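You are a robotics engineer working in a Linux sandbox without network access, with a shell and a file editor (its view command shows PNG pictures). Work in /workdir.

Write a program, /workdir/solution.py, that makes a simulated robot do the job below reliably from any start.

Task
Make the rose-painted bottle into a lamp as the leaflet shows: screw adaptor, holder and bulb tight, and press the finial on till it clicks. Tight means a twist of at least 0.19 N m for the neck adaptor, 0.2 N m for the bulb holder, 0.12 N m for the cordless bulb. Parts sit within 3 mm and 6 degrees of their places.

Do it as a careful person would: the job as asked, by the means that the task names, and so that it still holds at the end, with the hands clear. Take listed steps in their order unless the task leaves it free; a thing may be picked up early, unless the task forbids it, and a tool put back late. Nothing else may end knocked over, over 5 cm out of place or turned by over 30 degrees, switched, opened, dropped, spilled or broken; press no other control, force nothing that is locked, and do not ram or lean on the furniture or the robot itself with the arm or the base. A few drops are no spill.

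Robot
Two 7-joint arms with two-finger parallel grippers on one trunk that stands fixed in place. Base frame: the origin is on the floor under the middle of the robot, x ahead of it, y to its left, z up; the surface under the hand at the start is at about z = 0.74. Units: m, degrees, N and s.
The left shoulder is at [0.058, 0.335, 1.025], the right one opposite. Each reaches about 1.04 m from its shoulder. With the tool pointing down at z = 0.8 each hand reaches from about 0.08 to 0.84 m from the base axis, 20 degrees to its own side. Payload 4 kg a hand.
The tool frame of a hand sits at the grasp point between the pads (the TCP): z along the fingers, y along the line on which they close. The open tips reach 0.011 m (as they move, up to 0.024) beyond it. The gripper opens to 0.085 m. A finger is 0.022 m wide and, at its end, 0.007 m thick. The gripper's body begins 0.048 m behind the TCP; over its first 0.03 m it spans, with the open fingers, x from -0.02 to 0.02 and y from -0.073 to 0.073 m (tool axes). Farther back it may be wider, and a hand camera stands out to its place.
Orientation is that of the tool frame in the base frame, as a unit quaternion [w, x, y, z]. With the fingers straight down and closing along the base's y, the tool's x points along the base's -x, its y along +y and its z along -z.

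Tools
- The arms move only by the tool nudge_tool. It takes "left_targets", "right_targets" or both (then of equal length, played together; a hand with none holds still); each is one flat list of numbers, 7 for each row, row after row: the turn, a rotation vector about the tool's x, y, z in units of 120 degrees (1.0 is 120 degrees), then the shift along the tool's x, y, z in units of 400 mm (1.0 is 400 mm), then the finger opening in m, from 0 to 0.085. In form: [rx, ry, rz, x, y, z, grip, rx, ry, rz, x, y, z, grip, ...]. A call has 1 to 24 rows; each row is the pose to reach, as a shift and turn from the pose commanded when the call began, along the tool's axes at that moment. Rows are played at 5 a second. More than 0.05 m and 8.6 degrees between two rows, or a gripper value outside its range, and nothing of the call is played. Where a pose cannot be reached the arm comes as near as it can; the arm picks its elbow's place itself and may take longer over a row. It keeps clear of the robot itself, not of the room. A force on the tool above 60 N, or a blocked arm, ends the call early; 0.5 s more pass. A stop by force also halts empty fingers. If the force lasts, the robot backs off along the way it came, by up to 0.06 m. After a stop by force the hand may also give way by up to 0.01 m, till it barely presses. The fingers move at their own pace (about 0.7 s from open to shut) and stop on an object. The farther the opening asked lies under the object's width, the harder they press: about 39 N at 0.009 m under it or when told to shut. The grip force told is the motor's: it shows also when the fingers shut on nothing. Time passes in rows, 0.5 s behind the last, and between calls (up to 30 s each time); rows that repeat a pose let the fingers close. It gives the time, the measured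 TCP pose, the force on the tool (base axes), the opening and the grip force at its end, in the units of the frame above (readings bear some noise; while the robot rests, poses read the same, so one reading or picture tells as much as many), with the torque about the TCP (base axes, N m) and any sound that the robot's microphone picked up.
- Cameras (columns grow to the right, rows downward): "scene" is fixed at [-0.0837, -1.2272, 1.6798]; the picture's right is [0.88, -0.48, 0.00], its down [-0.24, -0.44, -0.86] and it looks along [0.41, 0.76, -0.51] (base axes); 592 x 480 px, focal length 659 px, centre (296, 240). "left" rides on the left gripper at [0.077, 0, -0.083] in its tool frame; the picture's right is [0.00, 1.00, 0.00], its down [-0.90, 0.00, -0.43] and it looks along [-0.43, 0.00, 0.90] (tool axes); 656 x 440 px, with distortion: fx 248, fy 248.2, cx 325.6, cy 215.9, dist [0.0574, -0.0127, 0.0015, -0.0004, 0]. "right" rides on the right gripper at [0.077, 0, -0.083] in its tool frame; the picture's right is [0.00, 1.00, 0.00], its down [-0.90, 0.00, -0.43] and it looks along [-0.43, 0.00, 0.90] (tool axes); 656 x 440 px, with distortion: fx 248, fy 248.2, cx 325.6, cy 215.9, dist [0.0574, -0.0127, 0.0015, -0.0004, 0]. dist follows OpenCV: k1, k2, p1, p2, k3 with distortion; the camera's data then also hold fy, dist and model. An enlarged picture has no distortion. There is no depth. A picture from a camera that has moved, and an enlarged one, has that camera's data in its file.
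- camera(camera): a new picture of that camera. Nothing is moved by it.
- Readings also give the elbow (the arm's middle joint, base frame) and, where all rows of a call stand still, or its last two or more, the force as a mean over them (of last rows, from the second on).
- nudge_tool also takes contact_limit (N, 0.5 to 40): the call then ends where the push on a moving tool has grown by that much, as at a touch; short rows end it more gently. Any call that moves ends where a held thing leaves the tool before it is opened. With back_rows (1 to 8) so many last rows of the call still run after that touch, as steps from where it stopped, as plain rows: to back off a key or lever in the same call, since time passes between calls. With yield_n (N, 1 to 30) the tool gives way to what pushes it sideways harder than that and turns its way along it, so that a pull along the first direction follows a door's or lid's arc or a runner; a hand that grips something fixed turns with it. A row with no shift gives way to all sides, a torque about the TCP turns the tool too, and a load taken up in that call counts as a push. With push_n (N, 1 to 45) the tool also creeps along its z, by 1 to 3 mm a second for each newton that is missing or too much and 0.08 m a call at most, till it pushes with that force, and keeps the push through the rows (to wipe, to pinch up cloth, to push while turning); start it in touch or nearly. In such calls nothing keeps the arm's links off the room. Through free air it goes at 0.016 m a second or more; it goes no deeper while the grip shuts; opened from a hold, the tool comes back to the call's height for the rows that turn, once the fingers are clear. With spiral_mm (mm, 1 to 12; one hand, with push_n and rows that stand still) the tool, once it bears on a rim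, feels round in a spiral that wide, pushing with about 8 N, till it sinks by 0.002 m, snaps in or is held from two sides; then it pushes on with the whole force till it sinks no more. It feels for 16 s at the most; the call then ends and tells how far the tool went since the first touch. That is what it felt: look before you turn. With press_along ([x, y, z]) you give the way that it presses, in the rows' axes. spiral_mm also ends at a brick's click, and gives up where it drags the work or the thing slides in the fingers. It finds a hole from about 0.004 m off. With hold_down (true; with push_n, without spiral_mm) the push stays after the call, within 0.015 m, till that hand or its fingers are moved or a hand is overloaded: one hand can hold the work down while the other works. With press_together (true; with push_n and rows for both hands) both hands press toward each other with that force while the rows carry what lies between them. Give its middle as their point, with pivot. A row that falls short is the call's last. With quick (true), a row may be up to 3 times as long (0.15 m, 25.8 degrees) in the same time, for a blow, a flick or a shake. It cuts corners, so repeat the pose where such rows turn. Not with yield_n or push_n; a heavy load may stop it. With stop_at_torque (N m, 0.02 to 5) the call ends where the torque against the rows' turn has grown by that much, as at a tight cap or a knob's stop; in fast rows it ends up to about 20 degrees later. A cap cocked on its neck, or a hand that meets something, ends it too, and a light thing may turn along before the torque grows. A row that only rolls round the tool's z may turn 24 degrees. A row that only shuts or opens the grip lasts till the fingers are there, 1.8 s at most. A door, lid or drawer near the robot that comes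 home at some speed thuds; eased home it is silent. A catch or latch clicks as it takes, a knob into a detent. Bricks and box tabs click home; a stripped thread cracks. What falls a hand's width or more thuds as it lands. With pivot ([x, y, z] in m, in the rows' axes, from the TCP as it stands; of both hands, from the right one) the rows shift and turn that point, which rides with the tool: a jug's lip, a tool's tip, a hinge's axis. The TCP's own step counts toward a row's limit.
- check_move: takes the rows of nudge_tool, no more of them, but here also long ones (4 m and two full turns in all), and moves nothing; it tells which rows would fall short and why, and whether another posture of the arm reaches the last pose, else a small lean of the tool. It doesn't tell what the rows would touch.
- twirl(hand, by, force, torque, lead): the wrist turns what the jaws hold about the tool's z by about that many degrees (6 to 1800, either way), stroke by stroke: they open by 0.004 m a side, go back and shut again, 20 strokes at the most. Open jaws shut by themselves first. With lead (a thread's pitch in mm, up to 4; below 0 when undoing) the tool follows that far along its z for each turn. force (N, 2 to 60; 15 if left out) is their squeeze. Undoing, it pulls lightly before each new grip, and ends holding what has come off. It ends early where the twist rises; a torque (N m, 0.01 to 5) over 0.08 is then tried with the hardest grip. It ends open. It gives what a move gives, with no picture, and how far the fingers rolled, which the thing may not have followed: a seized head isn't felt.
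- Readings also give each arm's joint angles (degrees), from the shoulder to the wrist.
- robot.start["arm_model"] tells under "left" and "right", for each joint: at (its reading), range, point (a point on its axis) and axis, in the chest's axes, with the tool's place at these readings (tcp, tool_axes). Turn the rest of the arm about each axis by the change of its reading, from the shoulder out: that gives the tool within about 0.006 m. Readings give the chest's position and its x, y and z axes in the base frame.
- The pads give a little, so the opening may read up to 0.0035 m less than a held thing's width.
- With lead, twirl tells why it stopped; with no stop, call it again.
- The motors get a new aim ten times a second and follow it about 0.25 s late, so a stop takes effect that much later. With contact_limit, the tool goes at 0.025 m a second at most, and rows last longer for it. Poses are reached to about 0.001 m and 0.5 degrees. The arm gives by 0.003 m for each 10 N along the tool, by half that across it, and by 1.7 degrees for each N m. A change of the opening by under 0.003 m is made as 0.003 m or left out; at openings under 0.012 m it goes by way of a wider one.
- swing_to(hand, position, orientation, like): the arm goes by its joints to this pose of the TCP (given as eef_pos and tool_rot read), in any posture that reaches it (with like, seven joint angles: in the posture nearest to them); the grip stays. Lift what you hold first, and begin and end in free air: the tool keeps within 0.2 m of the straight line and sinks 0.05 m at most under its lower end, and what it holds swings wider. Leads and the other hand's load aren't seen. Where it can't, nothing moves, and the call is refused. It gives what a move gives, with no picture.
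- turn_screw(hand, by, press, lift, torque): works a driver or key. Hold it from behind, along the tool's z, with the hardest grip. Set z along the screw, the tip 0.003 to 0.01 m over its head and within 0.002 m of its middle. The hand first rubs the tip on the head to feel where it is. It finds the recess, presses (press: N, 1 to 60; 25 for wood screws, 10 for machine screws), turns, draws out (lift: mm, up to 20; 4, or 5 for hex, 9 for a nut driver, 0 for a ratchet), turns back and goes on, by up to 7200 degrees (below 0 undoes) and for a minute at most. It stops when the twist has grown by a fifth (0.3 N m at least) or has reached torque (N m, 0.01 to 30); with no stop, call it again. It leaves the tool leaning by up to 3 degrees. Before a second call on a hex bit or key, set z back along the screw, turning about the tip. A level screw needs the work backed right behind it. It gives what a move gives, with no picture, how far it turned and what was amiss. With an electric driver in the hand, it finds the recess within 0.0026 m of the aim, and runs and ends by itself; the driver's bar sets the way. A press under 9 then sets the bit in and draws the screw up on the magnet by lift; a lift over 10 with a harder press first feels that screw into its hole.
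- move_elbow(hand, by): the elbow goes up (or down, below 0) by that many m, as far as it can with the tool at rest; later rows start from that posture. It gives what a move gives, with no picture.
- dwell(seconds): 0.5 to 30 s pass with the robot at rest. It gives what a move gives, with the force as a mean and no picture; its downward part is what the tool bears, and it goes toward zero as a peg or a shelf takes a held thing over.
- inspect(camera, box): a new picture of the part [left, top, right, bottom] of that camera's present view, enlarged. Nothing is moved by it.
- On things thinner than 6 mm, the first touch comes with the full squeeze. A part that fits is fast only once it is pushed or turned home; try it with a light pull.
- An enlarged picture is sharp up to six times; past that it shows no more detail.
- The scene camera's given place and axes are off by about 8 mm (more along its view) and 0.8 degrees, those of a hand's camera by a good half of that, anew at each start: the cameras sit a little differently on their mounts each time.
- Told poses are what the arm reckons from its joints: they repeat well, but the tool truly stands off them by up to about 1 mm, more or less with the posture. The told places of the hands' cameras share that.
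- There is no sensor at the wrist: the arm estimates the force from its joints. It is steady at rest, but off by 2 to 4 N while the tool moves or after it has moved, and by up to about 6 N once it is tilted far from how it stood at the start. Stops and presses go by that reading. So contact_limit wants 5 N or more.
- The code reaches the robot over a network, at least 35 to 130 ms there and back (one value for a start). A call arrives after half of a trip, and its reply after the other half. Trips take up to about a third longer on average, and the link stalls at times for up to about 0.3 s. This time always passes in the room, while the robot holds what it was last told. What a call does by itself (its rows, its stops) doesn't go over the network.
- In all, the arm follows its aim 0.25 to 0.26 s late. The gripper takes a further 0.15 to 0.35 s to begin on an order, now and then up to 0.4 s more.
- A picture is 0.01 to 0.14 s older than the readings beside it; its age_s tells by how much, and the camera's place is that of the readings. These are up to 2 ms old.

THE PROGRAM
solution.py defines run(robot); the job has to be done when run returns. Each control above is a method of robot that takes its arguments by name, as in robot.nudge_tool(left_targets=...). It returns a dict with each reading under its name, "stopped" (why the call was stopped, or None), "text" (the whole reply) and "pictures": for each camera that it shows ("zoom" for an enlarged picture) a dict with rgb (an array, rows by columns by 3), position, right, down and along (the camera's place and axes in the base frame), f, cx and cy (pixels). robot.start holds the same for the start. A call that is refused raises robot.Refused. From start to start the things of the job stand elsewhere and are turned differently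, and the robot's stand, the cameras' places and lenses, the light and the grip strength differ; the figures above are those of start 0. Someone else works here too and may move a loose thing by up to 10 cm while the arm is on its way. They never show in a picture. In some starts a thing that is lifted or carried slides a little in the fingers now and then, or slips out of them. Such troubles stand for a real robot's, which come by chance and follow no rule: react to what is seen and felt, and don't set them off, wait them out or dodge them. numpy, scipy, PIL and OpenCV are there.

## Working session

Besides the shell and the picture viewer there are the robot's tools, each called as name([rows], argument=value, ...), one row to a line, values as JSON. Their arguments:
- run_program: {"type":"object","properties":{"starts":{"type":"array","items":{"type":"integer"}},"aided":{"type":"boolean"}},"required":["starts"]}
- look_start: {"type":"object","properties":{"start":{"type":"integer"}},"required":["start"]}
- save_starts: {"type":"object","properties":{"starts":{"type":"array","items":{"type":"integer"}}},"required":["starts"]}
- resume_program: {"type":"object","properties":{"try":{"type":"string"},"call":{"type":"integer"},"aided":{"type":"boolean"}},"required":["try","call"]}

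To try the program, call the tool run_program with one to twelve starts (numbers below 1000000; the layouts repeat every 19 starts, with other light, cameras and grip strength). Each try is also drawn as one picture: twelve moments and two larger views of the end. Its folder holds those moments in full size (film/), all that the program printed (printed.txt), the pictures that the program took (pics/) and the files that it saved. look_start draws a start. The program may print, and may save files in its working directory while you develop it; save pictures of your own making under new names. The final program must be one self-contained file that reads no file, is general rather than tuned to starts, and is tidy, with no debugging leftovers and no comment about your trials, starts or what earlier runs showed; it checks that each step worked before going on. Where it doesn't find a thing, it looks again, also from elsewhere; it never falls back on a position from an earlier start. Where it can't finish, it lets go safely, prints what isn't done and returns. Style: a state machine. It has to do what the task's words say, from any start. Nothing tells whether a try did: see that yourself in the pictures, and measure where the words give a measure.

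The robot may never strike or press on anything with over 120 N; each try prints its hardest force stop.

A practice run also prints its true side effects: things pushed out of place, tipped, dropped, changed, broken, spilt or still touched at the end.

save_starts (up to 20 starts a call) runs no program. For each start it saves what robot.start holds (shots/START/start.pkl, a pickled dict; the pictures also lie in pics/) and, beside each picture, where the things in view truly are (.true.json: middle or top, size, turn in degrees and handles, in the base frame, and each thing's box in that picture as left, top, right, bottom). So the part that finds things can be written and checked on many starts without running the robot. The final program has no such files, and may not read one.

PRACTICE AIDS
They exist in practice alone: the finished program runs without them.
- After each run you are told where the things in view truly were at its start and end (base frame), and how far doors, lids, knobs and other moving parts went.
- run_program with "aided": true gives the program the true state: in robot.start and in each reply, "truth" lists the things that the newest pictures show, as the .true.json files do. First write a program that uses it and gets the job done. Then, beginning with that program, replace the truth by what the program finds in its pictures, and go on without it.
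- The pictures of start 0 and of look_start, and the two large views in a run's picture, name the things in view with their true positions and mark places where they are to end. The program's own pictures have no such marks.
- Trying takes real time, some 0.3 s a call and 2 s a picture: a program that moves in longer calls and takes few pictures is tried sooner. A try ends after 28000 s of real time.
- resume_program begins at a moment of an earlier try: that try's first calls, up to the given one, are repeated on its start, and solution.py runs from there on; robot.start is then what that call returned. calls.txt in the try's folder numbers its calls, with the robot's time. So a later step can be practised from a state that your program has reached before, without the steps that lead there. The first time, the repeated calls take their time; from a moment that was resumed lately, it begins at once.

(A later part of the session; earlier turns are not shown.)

View /workdir/view/scenes0.png

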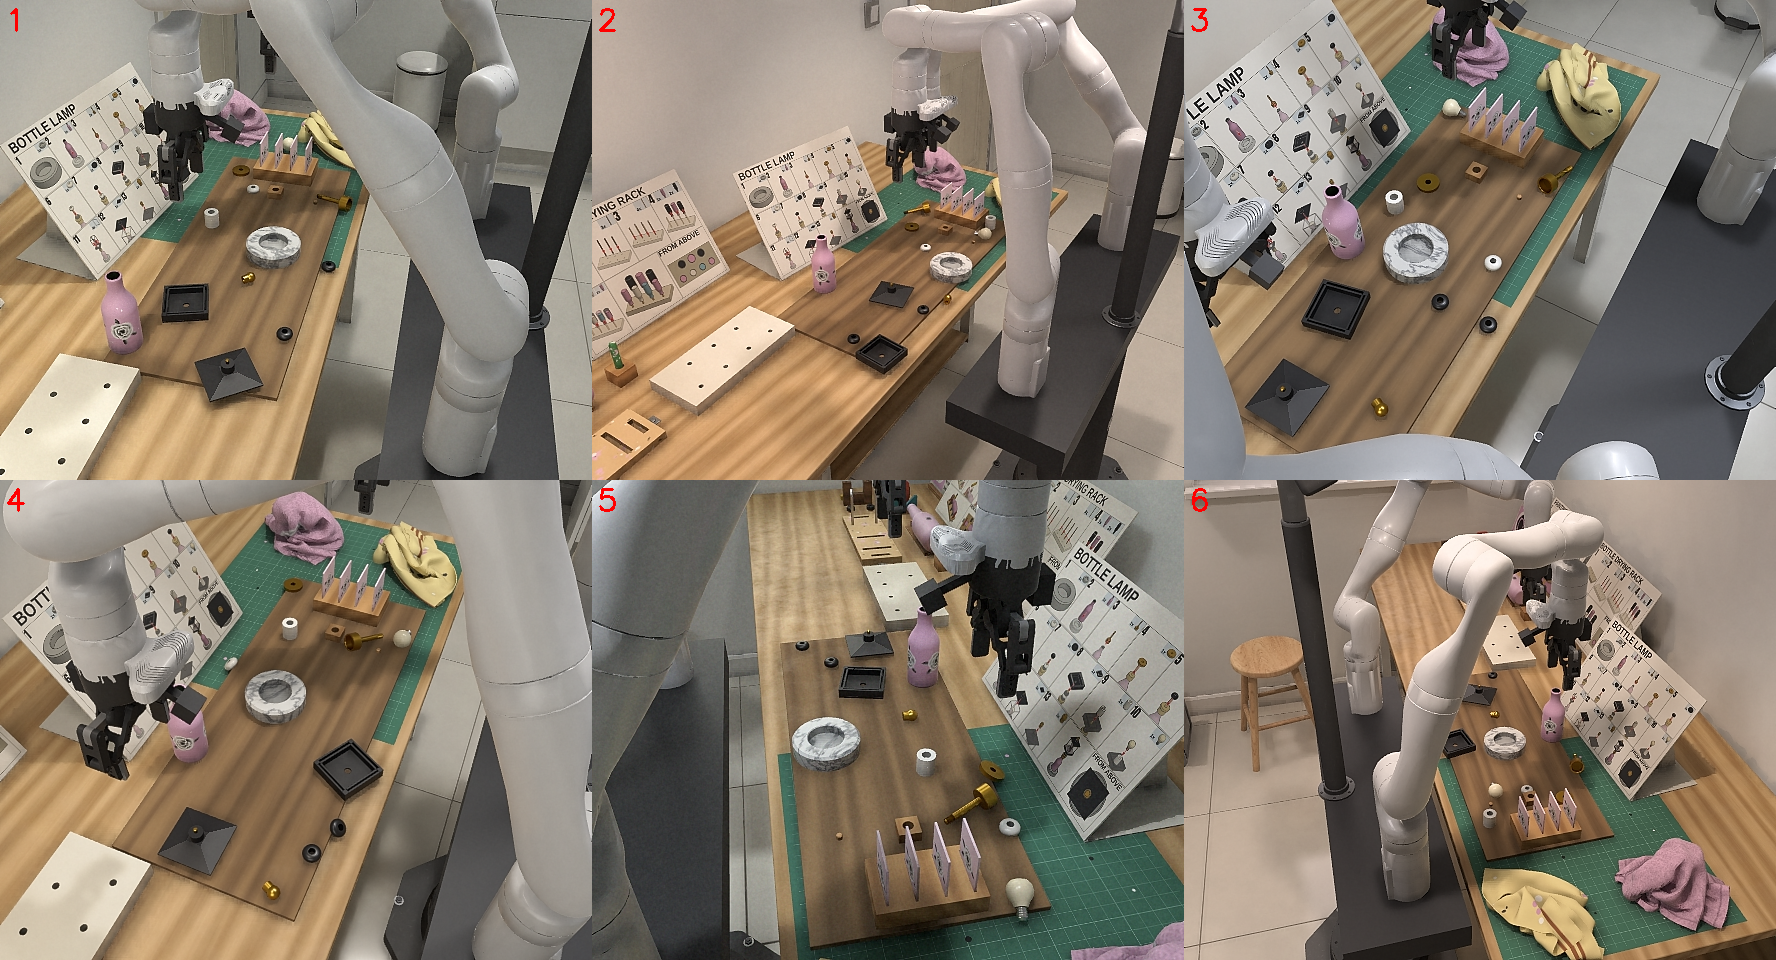

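View /workdir/view/scenes6.png

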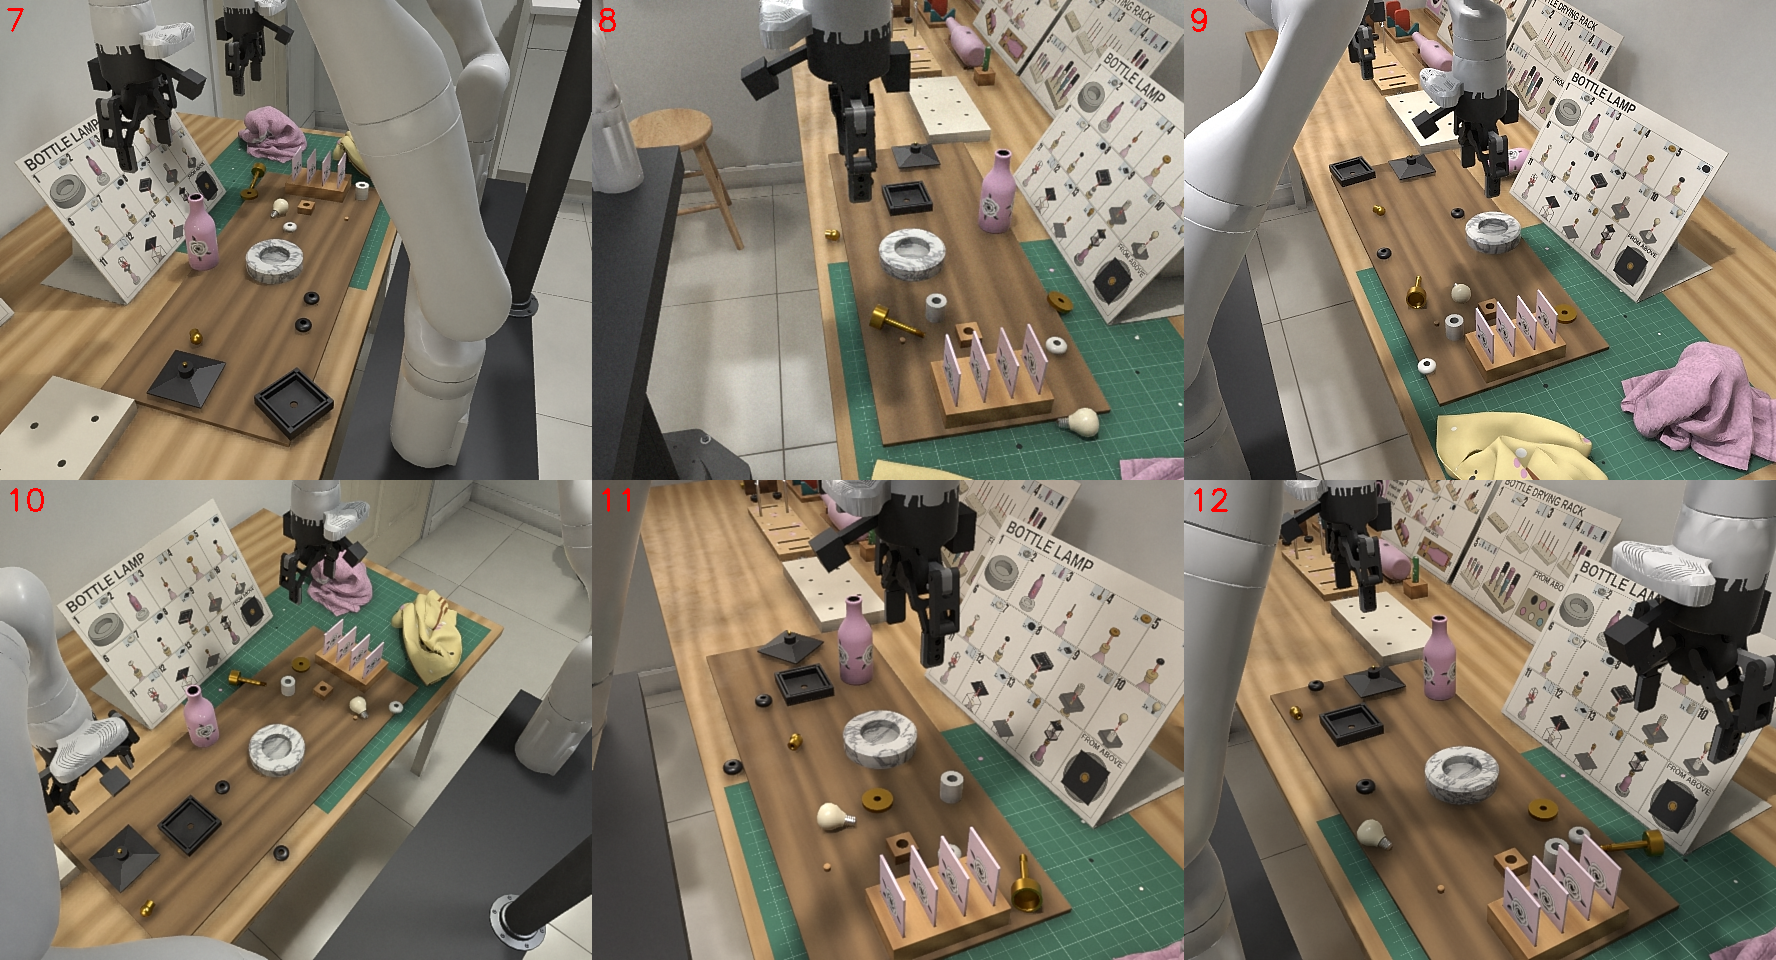

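View /workdir/view/scenes12.png

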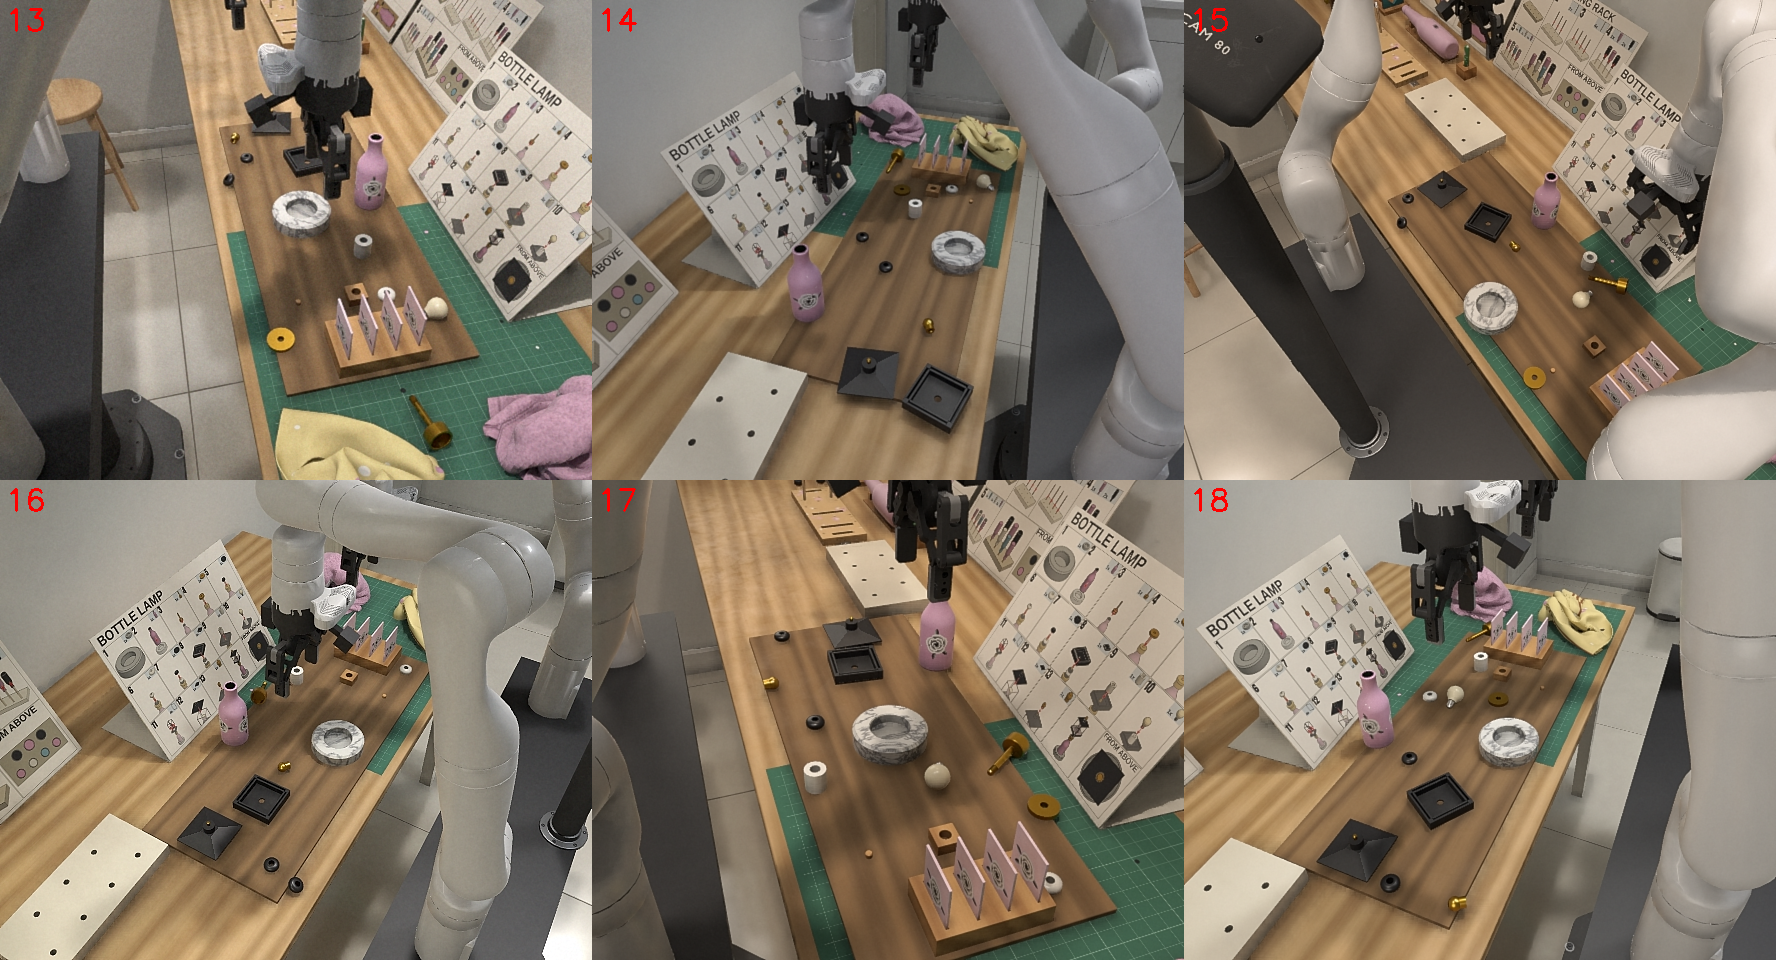

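View /workdir/runs/002_start0/film.png

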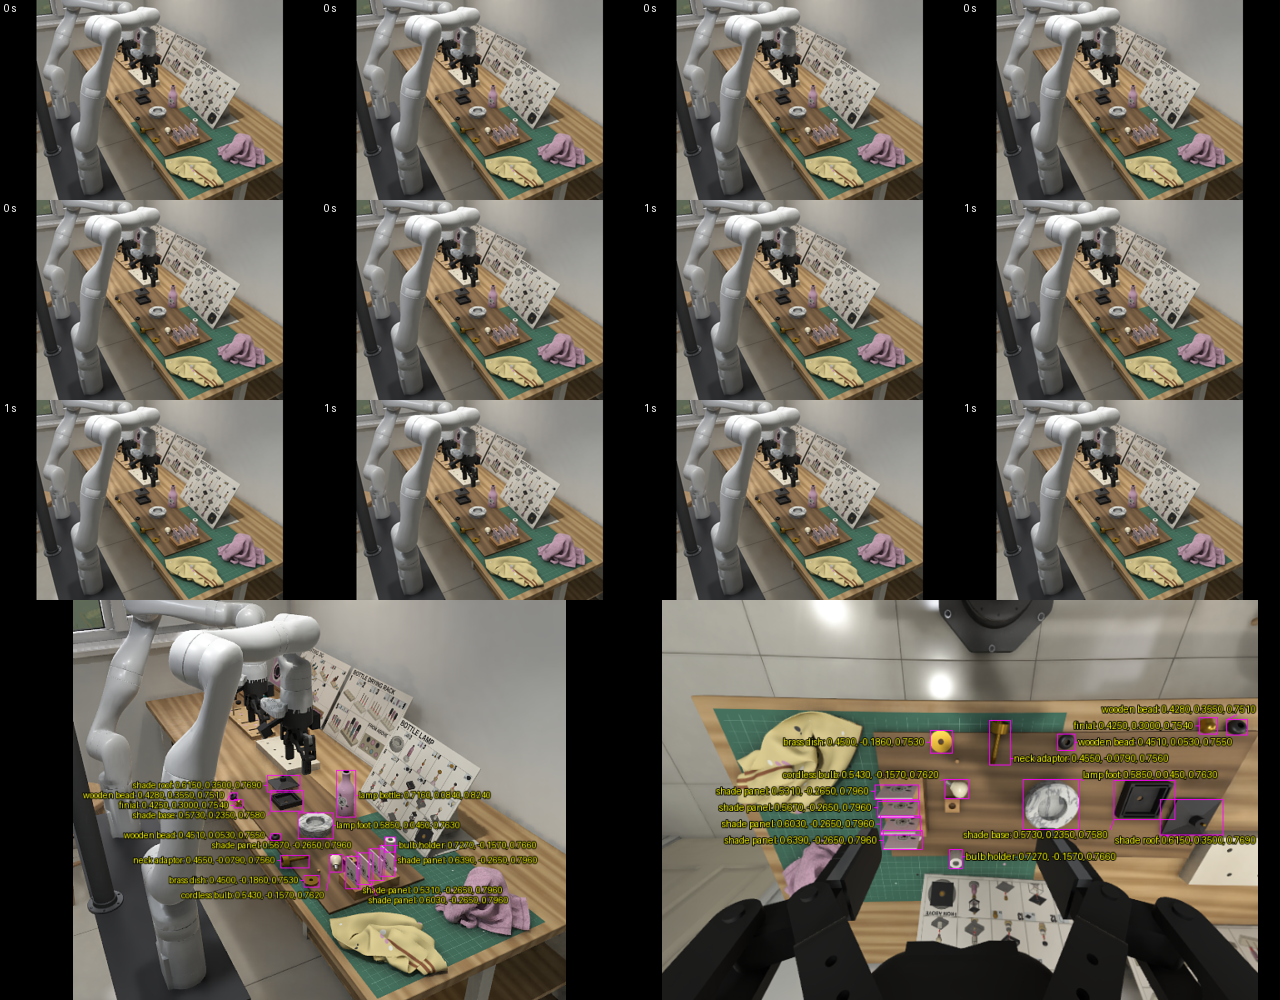

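```bash
cd /workdir; mkdir -p dev; cat > solution.py <<'EOF'
import numpy as np
from scipy.spatial.transform import Rotation as Rot
def q2R(q): return Rot.from_quat([q[1],q[2],q[3],q[0]]).as_matrix()
def R2q(R):
    x,y,z,w=Rot.from_matrix(R).as_quat(); return [float(w),float(x),float(y),float(z)]
DOWN=np.diag([-1.,1,-1])
def Ry(a): return Rot.from_euler('y',a,degrees=True).as_matrix()
def Rz(a): return Rot.from_euler('z',a,degrees=True).as_matrix()
def run(robot):
    r=robot.swing_to(hand='right',position=[0.62,-0.06,1.0],orientation=R2q(Ry(-50)@DOWN))
    print(r['text']); print(r.keys())
    r=robot.camera(camera='right')
    print(r['text']); print(r.keys())
    r=robot.swing_to(hand='right',position=[0.66,-0.06,1.02],orientation=R2q(Ry(-10)@DOWN))
    r=robot.camera(camera='right')
    for b in ([150,60,500,295],[150,60,330,180],[320,60,500,180],[150,170,330,290],[320,170,500,290]):
        r=robot.inspect(camera='right',box=b)
    print(r['text']); print(r.keys())
    r=robot.nudge_tool(right_targets=[0,0,0,0,0,-0.05,0.085])
    print(r['text']); print(r.keys(), r['pictures'].keys())
    r=robot.check_move(right_targets=[0,0,0,0,0,-2.05,0.085])
    print(r)
EOF
```

```text
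(no output)
```

run_program(starts=[0])

```text
start 0: the program ran to its end; ended at 9 s after 11 calls; force stops 0; side effects: none; picture: runs/003_start0/film.png
truly, at the start (base frame, m): lamp foot middle [0.585, 0.045, 0.763], turned -90.0 degrees; lamp bottle middle [0.716, 0.084, 0.824], turned 62.0 degrees; brass dish middle [0.45, -0.186, 0.753], turned 21.0 degrees; wooden bead middle [0.451, 0.053, 0.755], turned 43.0 degrees; wooden bead middle [0.67, -0.251, 0.755], turned -93.0 degrees; wooden bead middle [0.428, 0.355, 0.751], turned -107.0 degrees; shade base middle [0.573, 0.235, 0.758], turned -90.0 degrees; shade panel middle [0.531, -0.265, 0.796], turned -90.0 degrees; shade panel middle [0.567, -0.265, 0.796], turned -90.0 degrees; shade panel middle [0.603, -0.265, 0.796], turned -90.0 degrees; shade panel middle [0.639, -0.265, 0.796], turned -90.0 degrees; shade roof middle [0.615, 0.35, 0.769], turned -90.0 degrees; neck adaptor middle [0.455, -0.079, 0.756], turned -92.0 degrees; bulb holder middle [0.727, -0.157, 0.766], turned 51.0 degrees; cordless bulb middle [0.543, -0.157, 0.762], turned -142.0 degrees; finial middle [0.425, 0.3, 0.754], turned 179.0 degrees
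truly, at the end (base frame, m): lamp foot middle [0.585, 0.045, 0.763], turned -90.0 degrees; lamp bottle middle [0.716, 0.084, 0.824], turned 62.0 degrees; brass dish middle [0.45, -0.186, 0.753], turned 21.0 degrees; wooden bead middle [0.451, 0.053, 0.755], turned 43.0 degrees; wooden bead middle [0.67, -0.251, 0.755], turned -93.0 degrees; wooden bead middle [0.428, 0.355, 0.751], turned -107.0 degrees; shade base middle [0.573, 0.235, 0.758], turned -90.0 degrees; shade panel middle [0.531, -0.265, 0.796], turned -90.0 degrees; shade panel middle [0.567, -0.265, 0.796], turned -90.0 degrees; shade panel middle [0.603, -0.265, 0.796], turned -90.0 degrees; shade panel middle [0.639, -0.265, 0.796], turned -90.0 degrees; shade roof middle [0.615, 0.35, 0.769], turned -90.0 degrees; neck adaptor middle [0.455, -0.079, 0.756], turned -92.0 degrees; bulb holder middle [0.727, -0.157, 0.766], turned 51.0 degrees; cordless bulb middle [0.543, -0.157, 0.762], turned -142.0 degrees; finial middle [0.425, 0.3, 0.754], turned 179.0 degrees
4]
right_tool_rot: [0.422, 0.0, 0.907, 0.001]
right_ft_force: [1.7, 3.8, 2.7]
right_moment: [-0.68, 0.77, -0.34]
right_opening: 0.0853
right_grip_force: 0.1
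right_joint angles: [56.0, 26.4, 22.7, 105.7, 67.0, 20.6, 82.5]
right_elbow: [0.171, -0.1761, 1.4002]
chest position: [-0.0001, -0.0001, 1.025]
chest axes: [[1.0, 0.0, 0.0], [0.0, 1.0, 0.0], [0.0, 0.0, 1.0]]
dict_keys(['stopped', 'text', 't', 'left_eef_pos', 'left_tool_rot', 'left_ft_force', 'left_moment', 'left_opening', 'left_grip_force', 'left_joint angles', 'left_elbow', 'right_eef_pos', 'right_tool_rot', 'right_ft_force', 'right_moment', 'right_opening', 'right_grip_force', 'right_joint angles', 'right_elbow', 'chest position', 'chest axes', 'pictures'])
taken
dict_keys(['stopped', 'text', 'taken', 'pictures'])
3.72 times; it has an f, cx and cy of its own
dict_keys(['stopped', 'text', '3.72 times; it has an f, cx and cy of its own', 'pictures'])
t: 9.2
left_eef_pos: [0.4877, 0.24, 1.0502]
left_tool_rot: [0.002, 0.0, 1.0, 0.001]
left_ft_force: [-0.1, 0.2, 0.0]
left_moment: [-0.09, -0.05, 0.1]
left_opening: 0.0853
left_grip_force: 0.2
left_joint angles: [-27.3, 30.6, -65.0, 82.8, 27.8, 83.8, 142.6]
left_elbow: [0.242, 0.4339, 1.3899]
right_eef_pos: [0.6559, -0.0601, 1.0399]
right_tool_rot: [0.089, -0.002, 0.996, 0.0]
right_ft_force: [2.0, -0.1, -0.1]
right_moment: [-0.02, 0.47, 0.06]
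right_opening: 0.0853
right_grip_force: 0.0
right_joint angles: [15.6, 46.9, -32.6, 42.6, 29.4, 86.8, 143.2]
right_elbow: [0.355, -0.2541, 1.3149]
right joints allow a turn about the tool's z of: [340.0, -30.0]
chest position: [-0.0001, -0.0001, 1.025]
chest axes: [[1.0, 0.0, 0.0], [0.0, 1.0, 0.0], [0.0, 0.0, 1.0]]
dict_keys(['stopped', 'text', 't', 'left_eef_pos', 'left_tool_rot', 'left_ft_force', 'left_moment', 'left_opening', 'left_grip_force', 'left_joint angles', 'left_elbow', 'right_eef_pos', 'right_tool_rot', 'right_ft_force', 'right_moment', 'right_opening', 'right_grip_force', 'right_joint angles', 'right_elbow', "right joints allow a turn about the tool's z of", 'chest position', 'chest axes', 'pictures']) dict_keys([])
{'stopped': None, 'text': 'right hand would fall short: row 1 (row 1: joint 4, 6 at its end (1 is at the shoulder); short by 0.695 m and 0.0 degrees; no clear posture reaches the last pose from here)', 'right hand would fall short': 'row 1 (row 1: joint 4, 6 at its end (1 is at the shoulder); short by 0.695 m and 0.0 degrees; no clear posture reaches the last pose from here)', 'pictures': {}}
```

```bash
cd /workdir; ls runs/003_start0/pics; cat runs/003_start0/calls.txt
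```

```text
000_left.json
000_left.png
000_right.json
000_right.png
000_scene.json
000_scene.png
002_right.json
002_right.png
005_right.json
005_right.png
006_zoom.json
006_zoom.png
007_zoom.json
007_zoom.png
008_zoom.json
008_zoom.png
009_zoom.json
009_zoom.png
010_zoom.json
010_zoom.png
1 4.1 s swing_to
2 4.2 s camera
3 8.1 s swing_to
4 8.1 s camera
5 8.2 s inspect
6 8.2 s inspect
7 8.3 s inspect
8 8.4 s inspect
9 8.4 s inspect
10 9.2 s nudge_tool
11 9.3 s check_move
```

View /workdir/runs/003_start0/film.png

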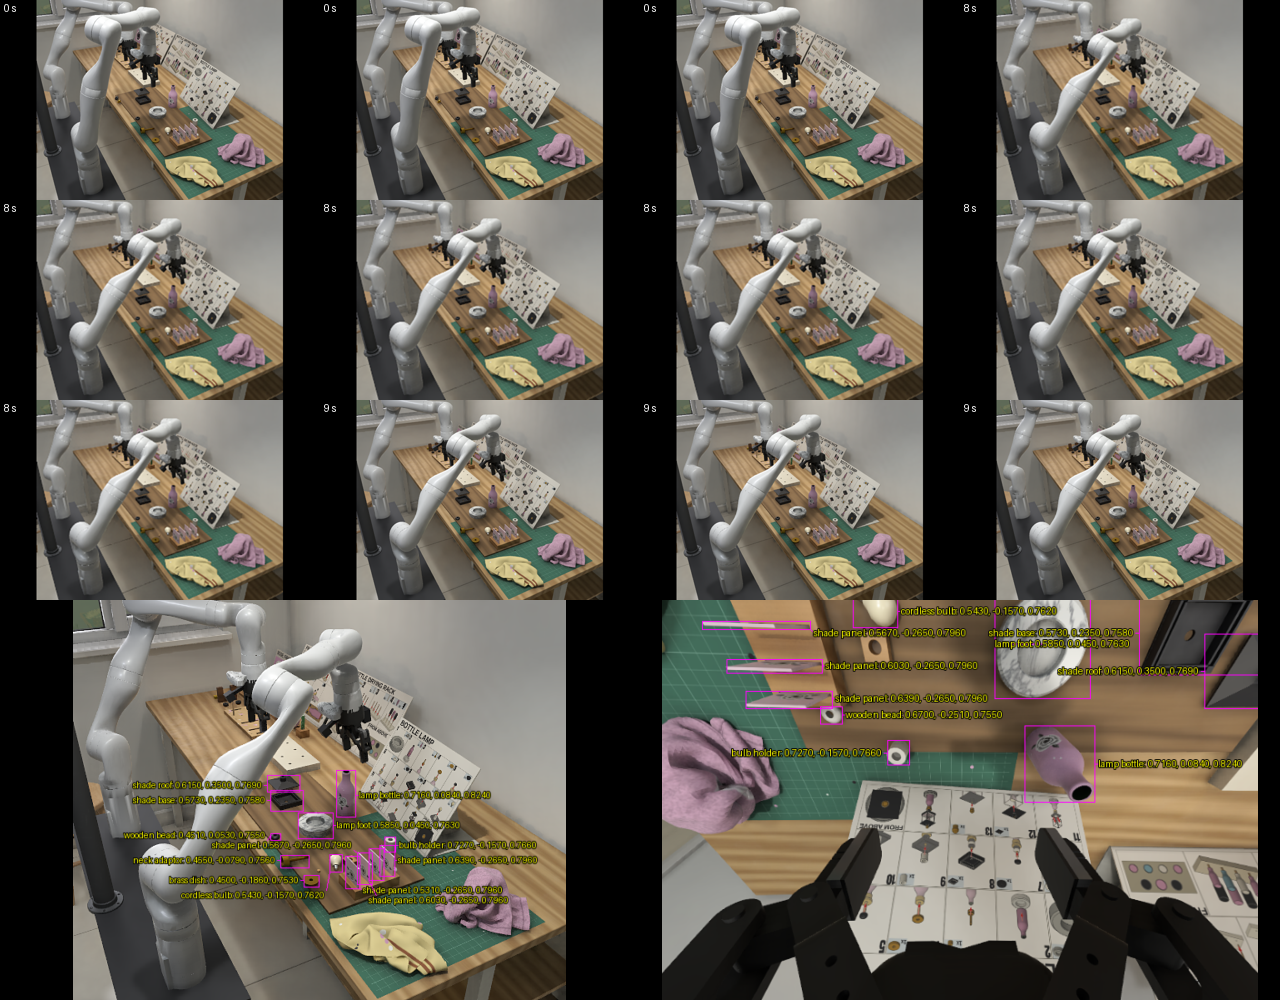

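View /workdir/runs/003_start0/pics/002_right.png

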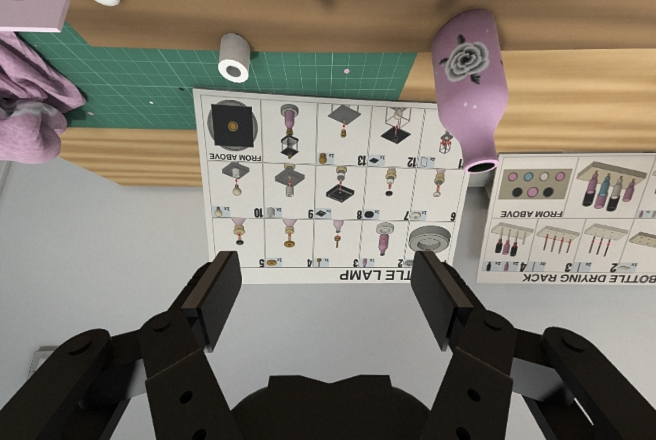

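```bash
cd /workdir; cat > solution.py <<'EOF'
import numpy as np, cv2
from scipy.spatial.transform import Rotation as Rot
def q2R(q): return Rot.from_quat([q[1],q[2],q[3],q[0]]).as_matrix()
def R2q(R):
    x,y,z,w=Rot.from_matrix(R).as_quat(); return [float(w),float(x),float(y),float(z)]
DOWN=np.diag([-1.,1,-1])
def Ry(a): return Rot.from_euler('y',a,degrees=True).as_matrix()
def Rz(a): return Rot.from_euler('z',a,degrees=True).as_matrix()
def run(robot):
    r=robot.swing_to(hand='right',position=[0.68,-0.07,0.97],orientation=R2q(Ry(-50)@DOWN))
    r=robot.camera(camera='right')
    k=0
    for y in (50,140,220):
      for x in (140,260,380):
        r=robot.inspect(camera='right',box=[x,y,x+140,y+100])
        cv2.imwrite(f'leaf{k}.png',r['pictures']['zoom']['rgb'][::-1,::-1,::-1]); k+=1
EOF
```

```text
(no output)
```

run_program(starts=[0])

```text
start 0: the program ran to its end; ended at 5 s after 11 calls; force stops 0; side effects: none; picture: runs/004_start0/film.png
truly, at the start (base frame, m): lamp foot middle [0.585, 0.045, 0.763], turned -90.0 degrees; lamp bottle middle [0.716, 0.084, 0.824], turned 62.0 degrees; brass dish middle [0.45, -0.186, 0.753], turned 21.0 degrees; wooden bead middle [0.451, 0.053, 0.755], turned 43.0 degrees; wooden bead middle [0.67, -0.251, 0.755], turned -93.0 degrees; wooden bead middle [0.428, 0.355, 0.751], turned -107.0 degrees; shade base middle [0.573, 0.235, 0.758], turned -90.0 degrees; shade panel middle [0.531, -0.265, 0.796], turned -90.0 degrees; shade panel middle [0.567, -0.265, 0.796], turned -90.0 degrees; shade panel middle [0.603, -0.265, 0.796], turned -90.0 degrees; shade panel middle [0.639, -0.265, 0.796], turned -90.0 degrees; shade roof middle [0.615, 0.35, 0.769], turned -90.0 degrees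; neck adaptor middle [0.455, -0.079, 0.756], turned -92.0 degrees; bulb holder middle [0.727, -0.157, 0.766], turned 51.0 degrees; cordless bulb middle [0.543, -0.157, 0.762], turned -142.0 degrees; finial middle [0.425, 0.3, 0.754], turned 179.0 degrees
truly, at the end (base frame, m): lamp foot middle [0.585, 0.045, 0.763], turned -90.0 degrees; lamp bottle middle [0.716, 0.084, 0.824], turned 62.0 degrees; brass dish middle [0.45, -0.186, 0.753], turned 21.0 degrees; wooden bead middle [0.451, 0.053, 0.755], turned 43.0 degrees; wooden bead middle [0.67, -0.251, 0.755], turned -93.0 degrees; wooden bead middle [0.428, 0.355, 0.751], turned -107.0 degrees; shade base middle [0.573, 0.235, 0.758], turned -90.0 degrees; shade panel middle [0.531, -0.265, 0.796], turned -90.0 degrees; shade panel middle [0.567, -0.265, 0.796], turned -90.0 degrees; shade panel middle [0.603, -0.265, 0.796], turned -90.0 degrees; shade panel middle [0.639, -0.265, 0.796], turned -90.0 degrees; shade roof middle [0.615, 0.35, 0.769], turned -90.0 degrees; neck adaptor middle [0.455, -0.079, 0.756], turned -92.0 degrees; bulb holder middle [0.727, -0.157, 0.766], turned 51.0 degrees; cordless bulb middle [0.543, -0.157, 0.762], turned -142.0 degrees; finial middle [0.425, 0.3, 0.754], turned 179.0 degrees
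```

```bash
cd /workdir; python3 -c "
import cv2,numpy as np
L=[cv2.imread(f'runs/004_start0/leaf{k}.png') for k in range(9)][::-1]
print([l.shape for l in L])
g=np.vstack([np.hstack(L[i:i+3]) for i in (0,3,6)])
cv2.imwrite('view/leaf.png',g)"
```

```text
[(444, 656, 3), (444, 656, 3), (444, 656, 3), (444, 656, 3), (444, 656, 3), (444, 656, 3), (444, 656, 3), (444, 656, 3), (444, 656, 3)]
```

View /workdir/view/leaf.png

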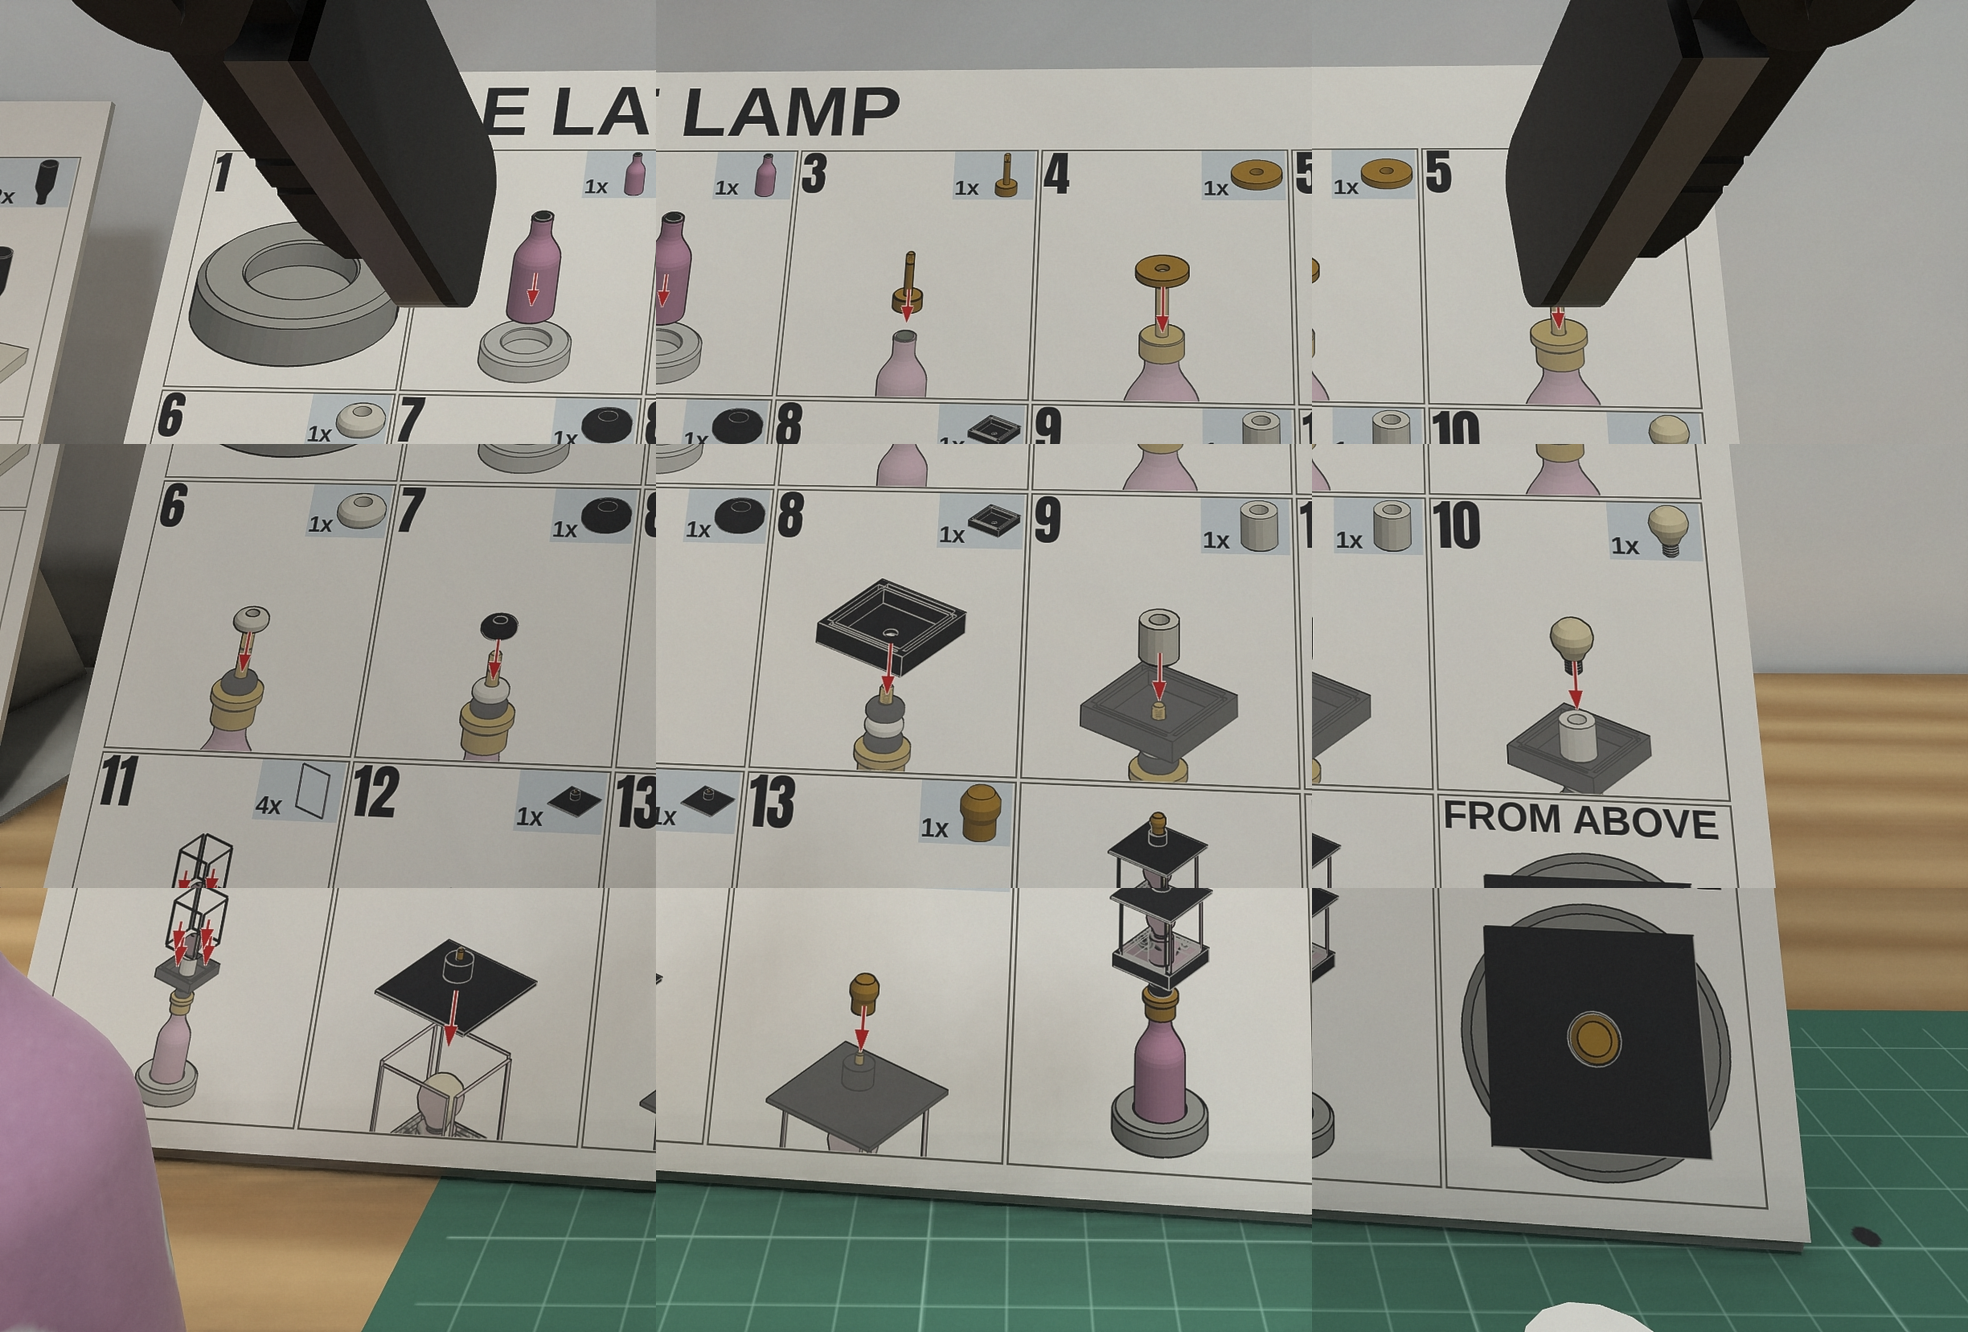

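```bash
cd /workdir; python3 - <<'EOF'
import pickle
for s in (0,1,2,3,9):
    st = pickle.load(open(f'shots/{s}/start.pkl','rb'))
    for c in ('left','right'):
        print(s,c,{k:v for k,v in st['pictures'][c].items() if k not in('rgb','position','right','down','along')})
import numpy as np
from scipy.spatial.transform import Rotation as Rot
for s in range(6):
    st = pickle.load(open(f'shots/{s}/start.pkl','rb'))
    for c in ('left','right'):
        p=st['pictures'][c]; q=st[c+'_tool_rot']; R=Rot.from_quat([q[1],q[2],q[3],q[0]]).as_matrix()
        print(s,c,(R.T@(p['position']-st[c+'_eef_pos'])).round(4),(R.T@p['along']).round(4),(R.T@p['right']).round(4))
import cv2,scipy; print(cv2.__version__, scipy.__version__, np.__version__, hasattr(cv2,'SIFT_create'))
EOF
pip list 2>/dev/null | head -40
cat > dev/base.py <<'EOF'
import numpy as np, cv2, time
from scipy.spatial.transform import Rotation as Rot
np.set_printoptions(precision=4, suppress=True, linewidth=160)
def q2R(q): return Rot.from_quat([q[1],q[2],q[3],q[0]]).as_matrix()
def R2q(R):
    x,y,z,w=Rot.from_matrix(R).as_quat(); return [float(w),float(x),float(y),float(z)]
DOWN=np.diag([-1.,1,-1])
def Rx(a): return Rot.from_euler('x',a,degrees=True).as_matrix()
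def Ry(a): return Rot.from_euler('y',a,degrees=True).as_matrix()
def Rz(a): return Rot.from_euler('z',a,degrees=True).as_matrix()
CAM_P=np.array([0.077,0,-0.083]); CAM_A=np.array([-0.43,0,0.903])
class H:
    def __init__(s,robot):
        s.robot=robot; s.r=robot.start; s.grip={'left':0.085,'right':0.085}
    def pose(s,h): return np.array(s.r[h+'_eef_pos']), q2R(s.r[h+'_tool_rot'])
    def show(s,h,tag=''):
        r=s.r; print(tag,'t',r['t'],'p',r[h+'_eef_pos'],'F',r[h+'_ft_force'],'M',r[h+'_moment'],'o',r[h+'_opening'],'g',r[h+'_grip_force'],'q',r[h+'_joint angles'],'stop',r['stopped'], s.extra())
    def extra(s):
        return [l for l in s.r['text'].split('\n') if not l.startswith(('left_','right_','chest','t:')) and 'joints allow' not in l]
    def go(s,h,p,R=None,grip=None,step=0.04,rot=8,hold=0,**kw):
        if grip is not None: s.grip[h]=grip
        while True:
            p0,R0=s.pose(h)
            R1=R0 if R is None else R
            d=R0.T@(np.array(p)-p0); w=Rot.from_matrix(R0.T@R1).as_rotvec(degrees=True)
            n=max(1,int(np.ceil(max(np.linalg.norm(d)/step,np.linalg.norm(w)/rot))))
            m=min(n,24-hold); rows=[]
            for i in list(range(1,m+1))+[m]*hold:
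                rows+=[*(w*i/n/120),*(d*i/n/0.4),s.grip[h]]
            s.r=s.robot.nudge_tool(**{h+'_targets':[float(x) for x in rows]},**kw)
            if m==n or s.r['stopped']: return s.r
    def rel(s,h,d=(0,0,0),w=(0,0,0),grip=None,n=1,hold=0,**kw):
        if grip is not None: s.grip[h]=grip
        p0,R0=s.pose(h); d=R0.T@np.array(d,float); w=R0.T@np.array(w,float); rows=[]
        for i in list(range(1,n+1))+[n]*hold: rows+=[*(w*i/n/120),*(d*i/n/0.4),s.grip[h]]
        s.r=s.robot.nudge_tool(**{h+'_targets':[float(x) for x in rows]},**kw); return s.r
    def swing(s,h,p,R,**kw):
        s.r=s.robot.swing_to(hand=h,position=[float(x) for x in p],orientation=R2q(R),**kw); return s.r
    def zoom(s,h,X,size):
        p,R=s.pose(h); c=p+R@CAM_P; v=R.T@(np.array(X)-c)
        z=v@CAM_A; u=325.6+248*v[1]/z; w=215.9+248*(v@np.array([-0.903,0,-0.43]))/z
        hw=max(55,248*size/2/z*1.48); hh=hw/1.48
        u=min(max(u,hw),656-hw); w=min(max(w,hh),440-hh)
        r=s.robot.inspect(camera=h,box=[int(u-hw),int(w-hh),int(u+hw),int(w+hh)])
        return r
    def lookpose(s,X,R,dist): return np.array(X)-R@(CAM_P+CAM_A*dist)
EOF
cat > dev/e1.py <<'EOF'
def run(robot):
    t0=time.time()
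    h=H(robot)
    T={}
    for t in robot.start['truth']: T.setdefault(t['name'],[]).append(np.array(t['centre']))
    def tour(hand,items,poses):
        for yaw,tilt,dist in poses:
            R=Rz(yaw)@Ry(-tilt)@DOWN
            for name,X,size in items:
                p=h.lookpose(X,R,dist+size*0.5)
                p0,_=h.pose(hand)
                h.go(hand,p,R,hold=2)
                h.zoom(hand,X,size)
                print(hand,name,yaw,tilt,np.round(np.array(h.r[hand+'_eef_pos'])-p,4),h.r['stopped'],round(time.time()-t0,1))
    h.go('left',[0.4,0.4,1.1])
    items=[('dish',T['brass dish'][0],0.06),('adaptor',T['neck adaptor'][0],0.1),('bulb',T['cordless bulb'][0]+[0.01,0,0],0.08),('foot',T['lamp foot'][0],0.13),
       ('holder',T['bulb holder'][0],0.06),('rack',T['shade panel'][1],0.17)]
    tour('right',items,[(0,-25,0.27),(0,35,0.27),(70,20,0.27)])
    h.go('right',[0.4,-0.4,1.1],DOWN)
    items=[('finial',T['finial'][0],0.05),('bead',T['wooden bead'][0],0.05),('base',T['shade base'][0],0.12),('roof',T['shade roof'][0],0.12)]
    tour('left',items,[(0,-25,0.25),(0,35,0.25),(-70,20,0.25)])
    tour('left',[('bottle',T['lamp bottle'][0],0.18)],[(0,45,0.25),(-50,45,0.25)])
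EOF
cat dev/base.py dev/e1.py > solution.py
```

```text
0 left {'f': 248.0, 'cx': 325.6, 'cy': 215.9, 'fy': 248.2, 'dist': array([ 0.0574, -0.0127,  0.0015, -0.0004,  0.    ]), 'model': 'radial', 'age_s': 0.029}
0 right {'f': 248.0, 'cx': 325.6, 'cy': 215.9, 'fy': 248.2, 'dist': array([ 0.0574, -0.0127,  0.0015, -0.0004,  0.    ]), 'model': 'radial', 'age_s': 0.037}
1 left {'f': 248.0, 'cx': 325.6, 'cy': 215.9, 'fy': 248.2, 'dist': array([ 0.0574, -0.0127,  0.0015, -0.0004,  0.    ]), 'model': 'radial', 'age_s': 0.05}
1 right {'f': 248.0, 'cx': 325.6, 'cy': 215.9, 'fy': 248.2, 'dist': array([ 0.0574, -0.0127,  0.0015, -0.0004,  0.    ]), 'model': 'radial', 'age_s': 0.038}
2 left {'f': 248.0, 'cx': 325.6, 'cy': 215.9, 'fy': 248.2, 'dist': array([ 0.0574, -0.0127,  0.0015, -0.0004,  0.    ]), 'model': 'radial', 'age_s': 0.025}
2 right {'f': 248.0, 'cx': 325.6, 'cy': 215.9, 'fy': 248.2, 'dist': array([ 0.0574, -0.0127,  0.0015, -0.0004,  0.    ]), 'model': 'radial', 'age_s': 0.022}
3 left {'f': 248.0, 'cx': 325.6, 'cy': 215.9, 'fy': 248.2, 'dist': array([ 0.0574, -0.0127,  0.0015, -0.0004,  0.    ]), 'model': 'radial', 'age_s': 0.141}
3 right {'f': 248.0, 'cx': 325.6, 'cy': 215.9, 'fy': 248.2, 'dist': array([ 0.0574, -0.0127,  0.0015, -0.0004,  0.    ]), 'model': 'radial', 'age_s': 0.113}
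9 left {'f': 248.0, 'cx': 325.6, 'cy': 215.9, 'fy': 248.2, 'dist': array([ 0.0574, -0.0127,  0.0015, -0.0004,  0.    ]), 'model': 'radial', 'age_s': 0.036}
9 right {'f': 248.0, 'cx': 325.6, 'cy': 215.9, 'fy': 248.2, 'dist': array([ 0.0574, -0.0127,  0.0015, -0.0004,  0.    ]), 'model': 'radial', 'age_s': 0.047}
0 left [ 0.0761 -0.0005 -0.0824] [-0.4293 -0.0016  0.9031] [-9.0e-04  1.0e+00  1.3e-03]
0 right [ 0.0761  0.0012 -0.0825] [-0.4303  0.      0.9027] [-7.e-04  1.e+00 -4.e-04]
1 left [ 0.0769 -0.0007 -0.0821] [-4.304e-01 -8.000e-04  9.026e-01] [3.0e-04 1.0e+00 1.1e-03]
1 right [ 0.0755  0.0001 -0.0824] [-0.4293 -0.001   0.9031] [0.     1.     0.0012]
2 left [ 0.0764 -0.0002 -0.0825] [-0.4303  0.      0.9028] [0.0022 1.     0.001 ]
2 right [ 0.0761  0.0011 -0.0821] [-4.310e-01  6.000e-04  9.023e-01] [0.0015 1.     0.    ]
3 left [ 0.0765  0.0004 -0.0827] [-4.292e-01  3.000e-04  9.032e-01] [-3.e-04  1.e+00 -4.e-04]
3 right [ 0.078   0.0007 -0.0826] [-4.293e-01 -9.000e-04  9.032e-01] [-5.e-04  1.e+00  6.e-04]
4 left [ 0.0774 -0.0004 -0.0821] [-4.277e-01 -1.000e-04  9.040e-01] [-4.e-04  1.e+00 -2.e-04]
4 right [ 0.0759 -0.0006 -0.0822] [-4.285e-01  6.000e-04  9.035e-01] [-8.0e-04  1.0e+00 -1.1e-03]
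5 left [ 0.0768  0.0006 -0.0824] [-4.294e-01  9.000e-04  9.031e-01] [ 5.e-04  1.e+00 -7.e-04]
5 right [ 0.0783 -0.     -0.0824] [-4.283e-01  5.000e-04  9.037e-01] [-1.e-04  1.e+00 -8.e-04]
4.12.0 1.16.1 2.3.5 True
```

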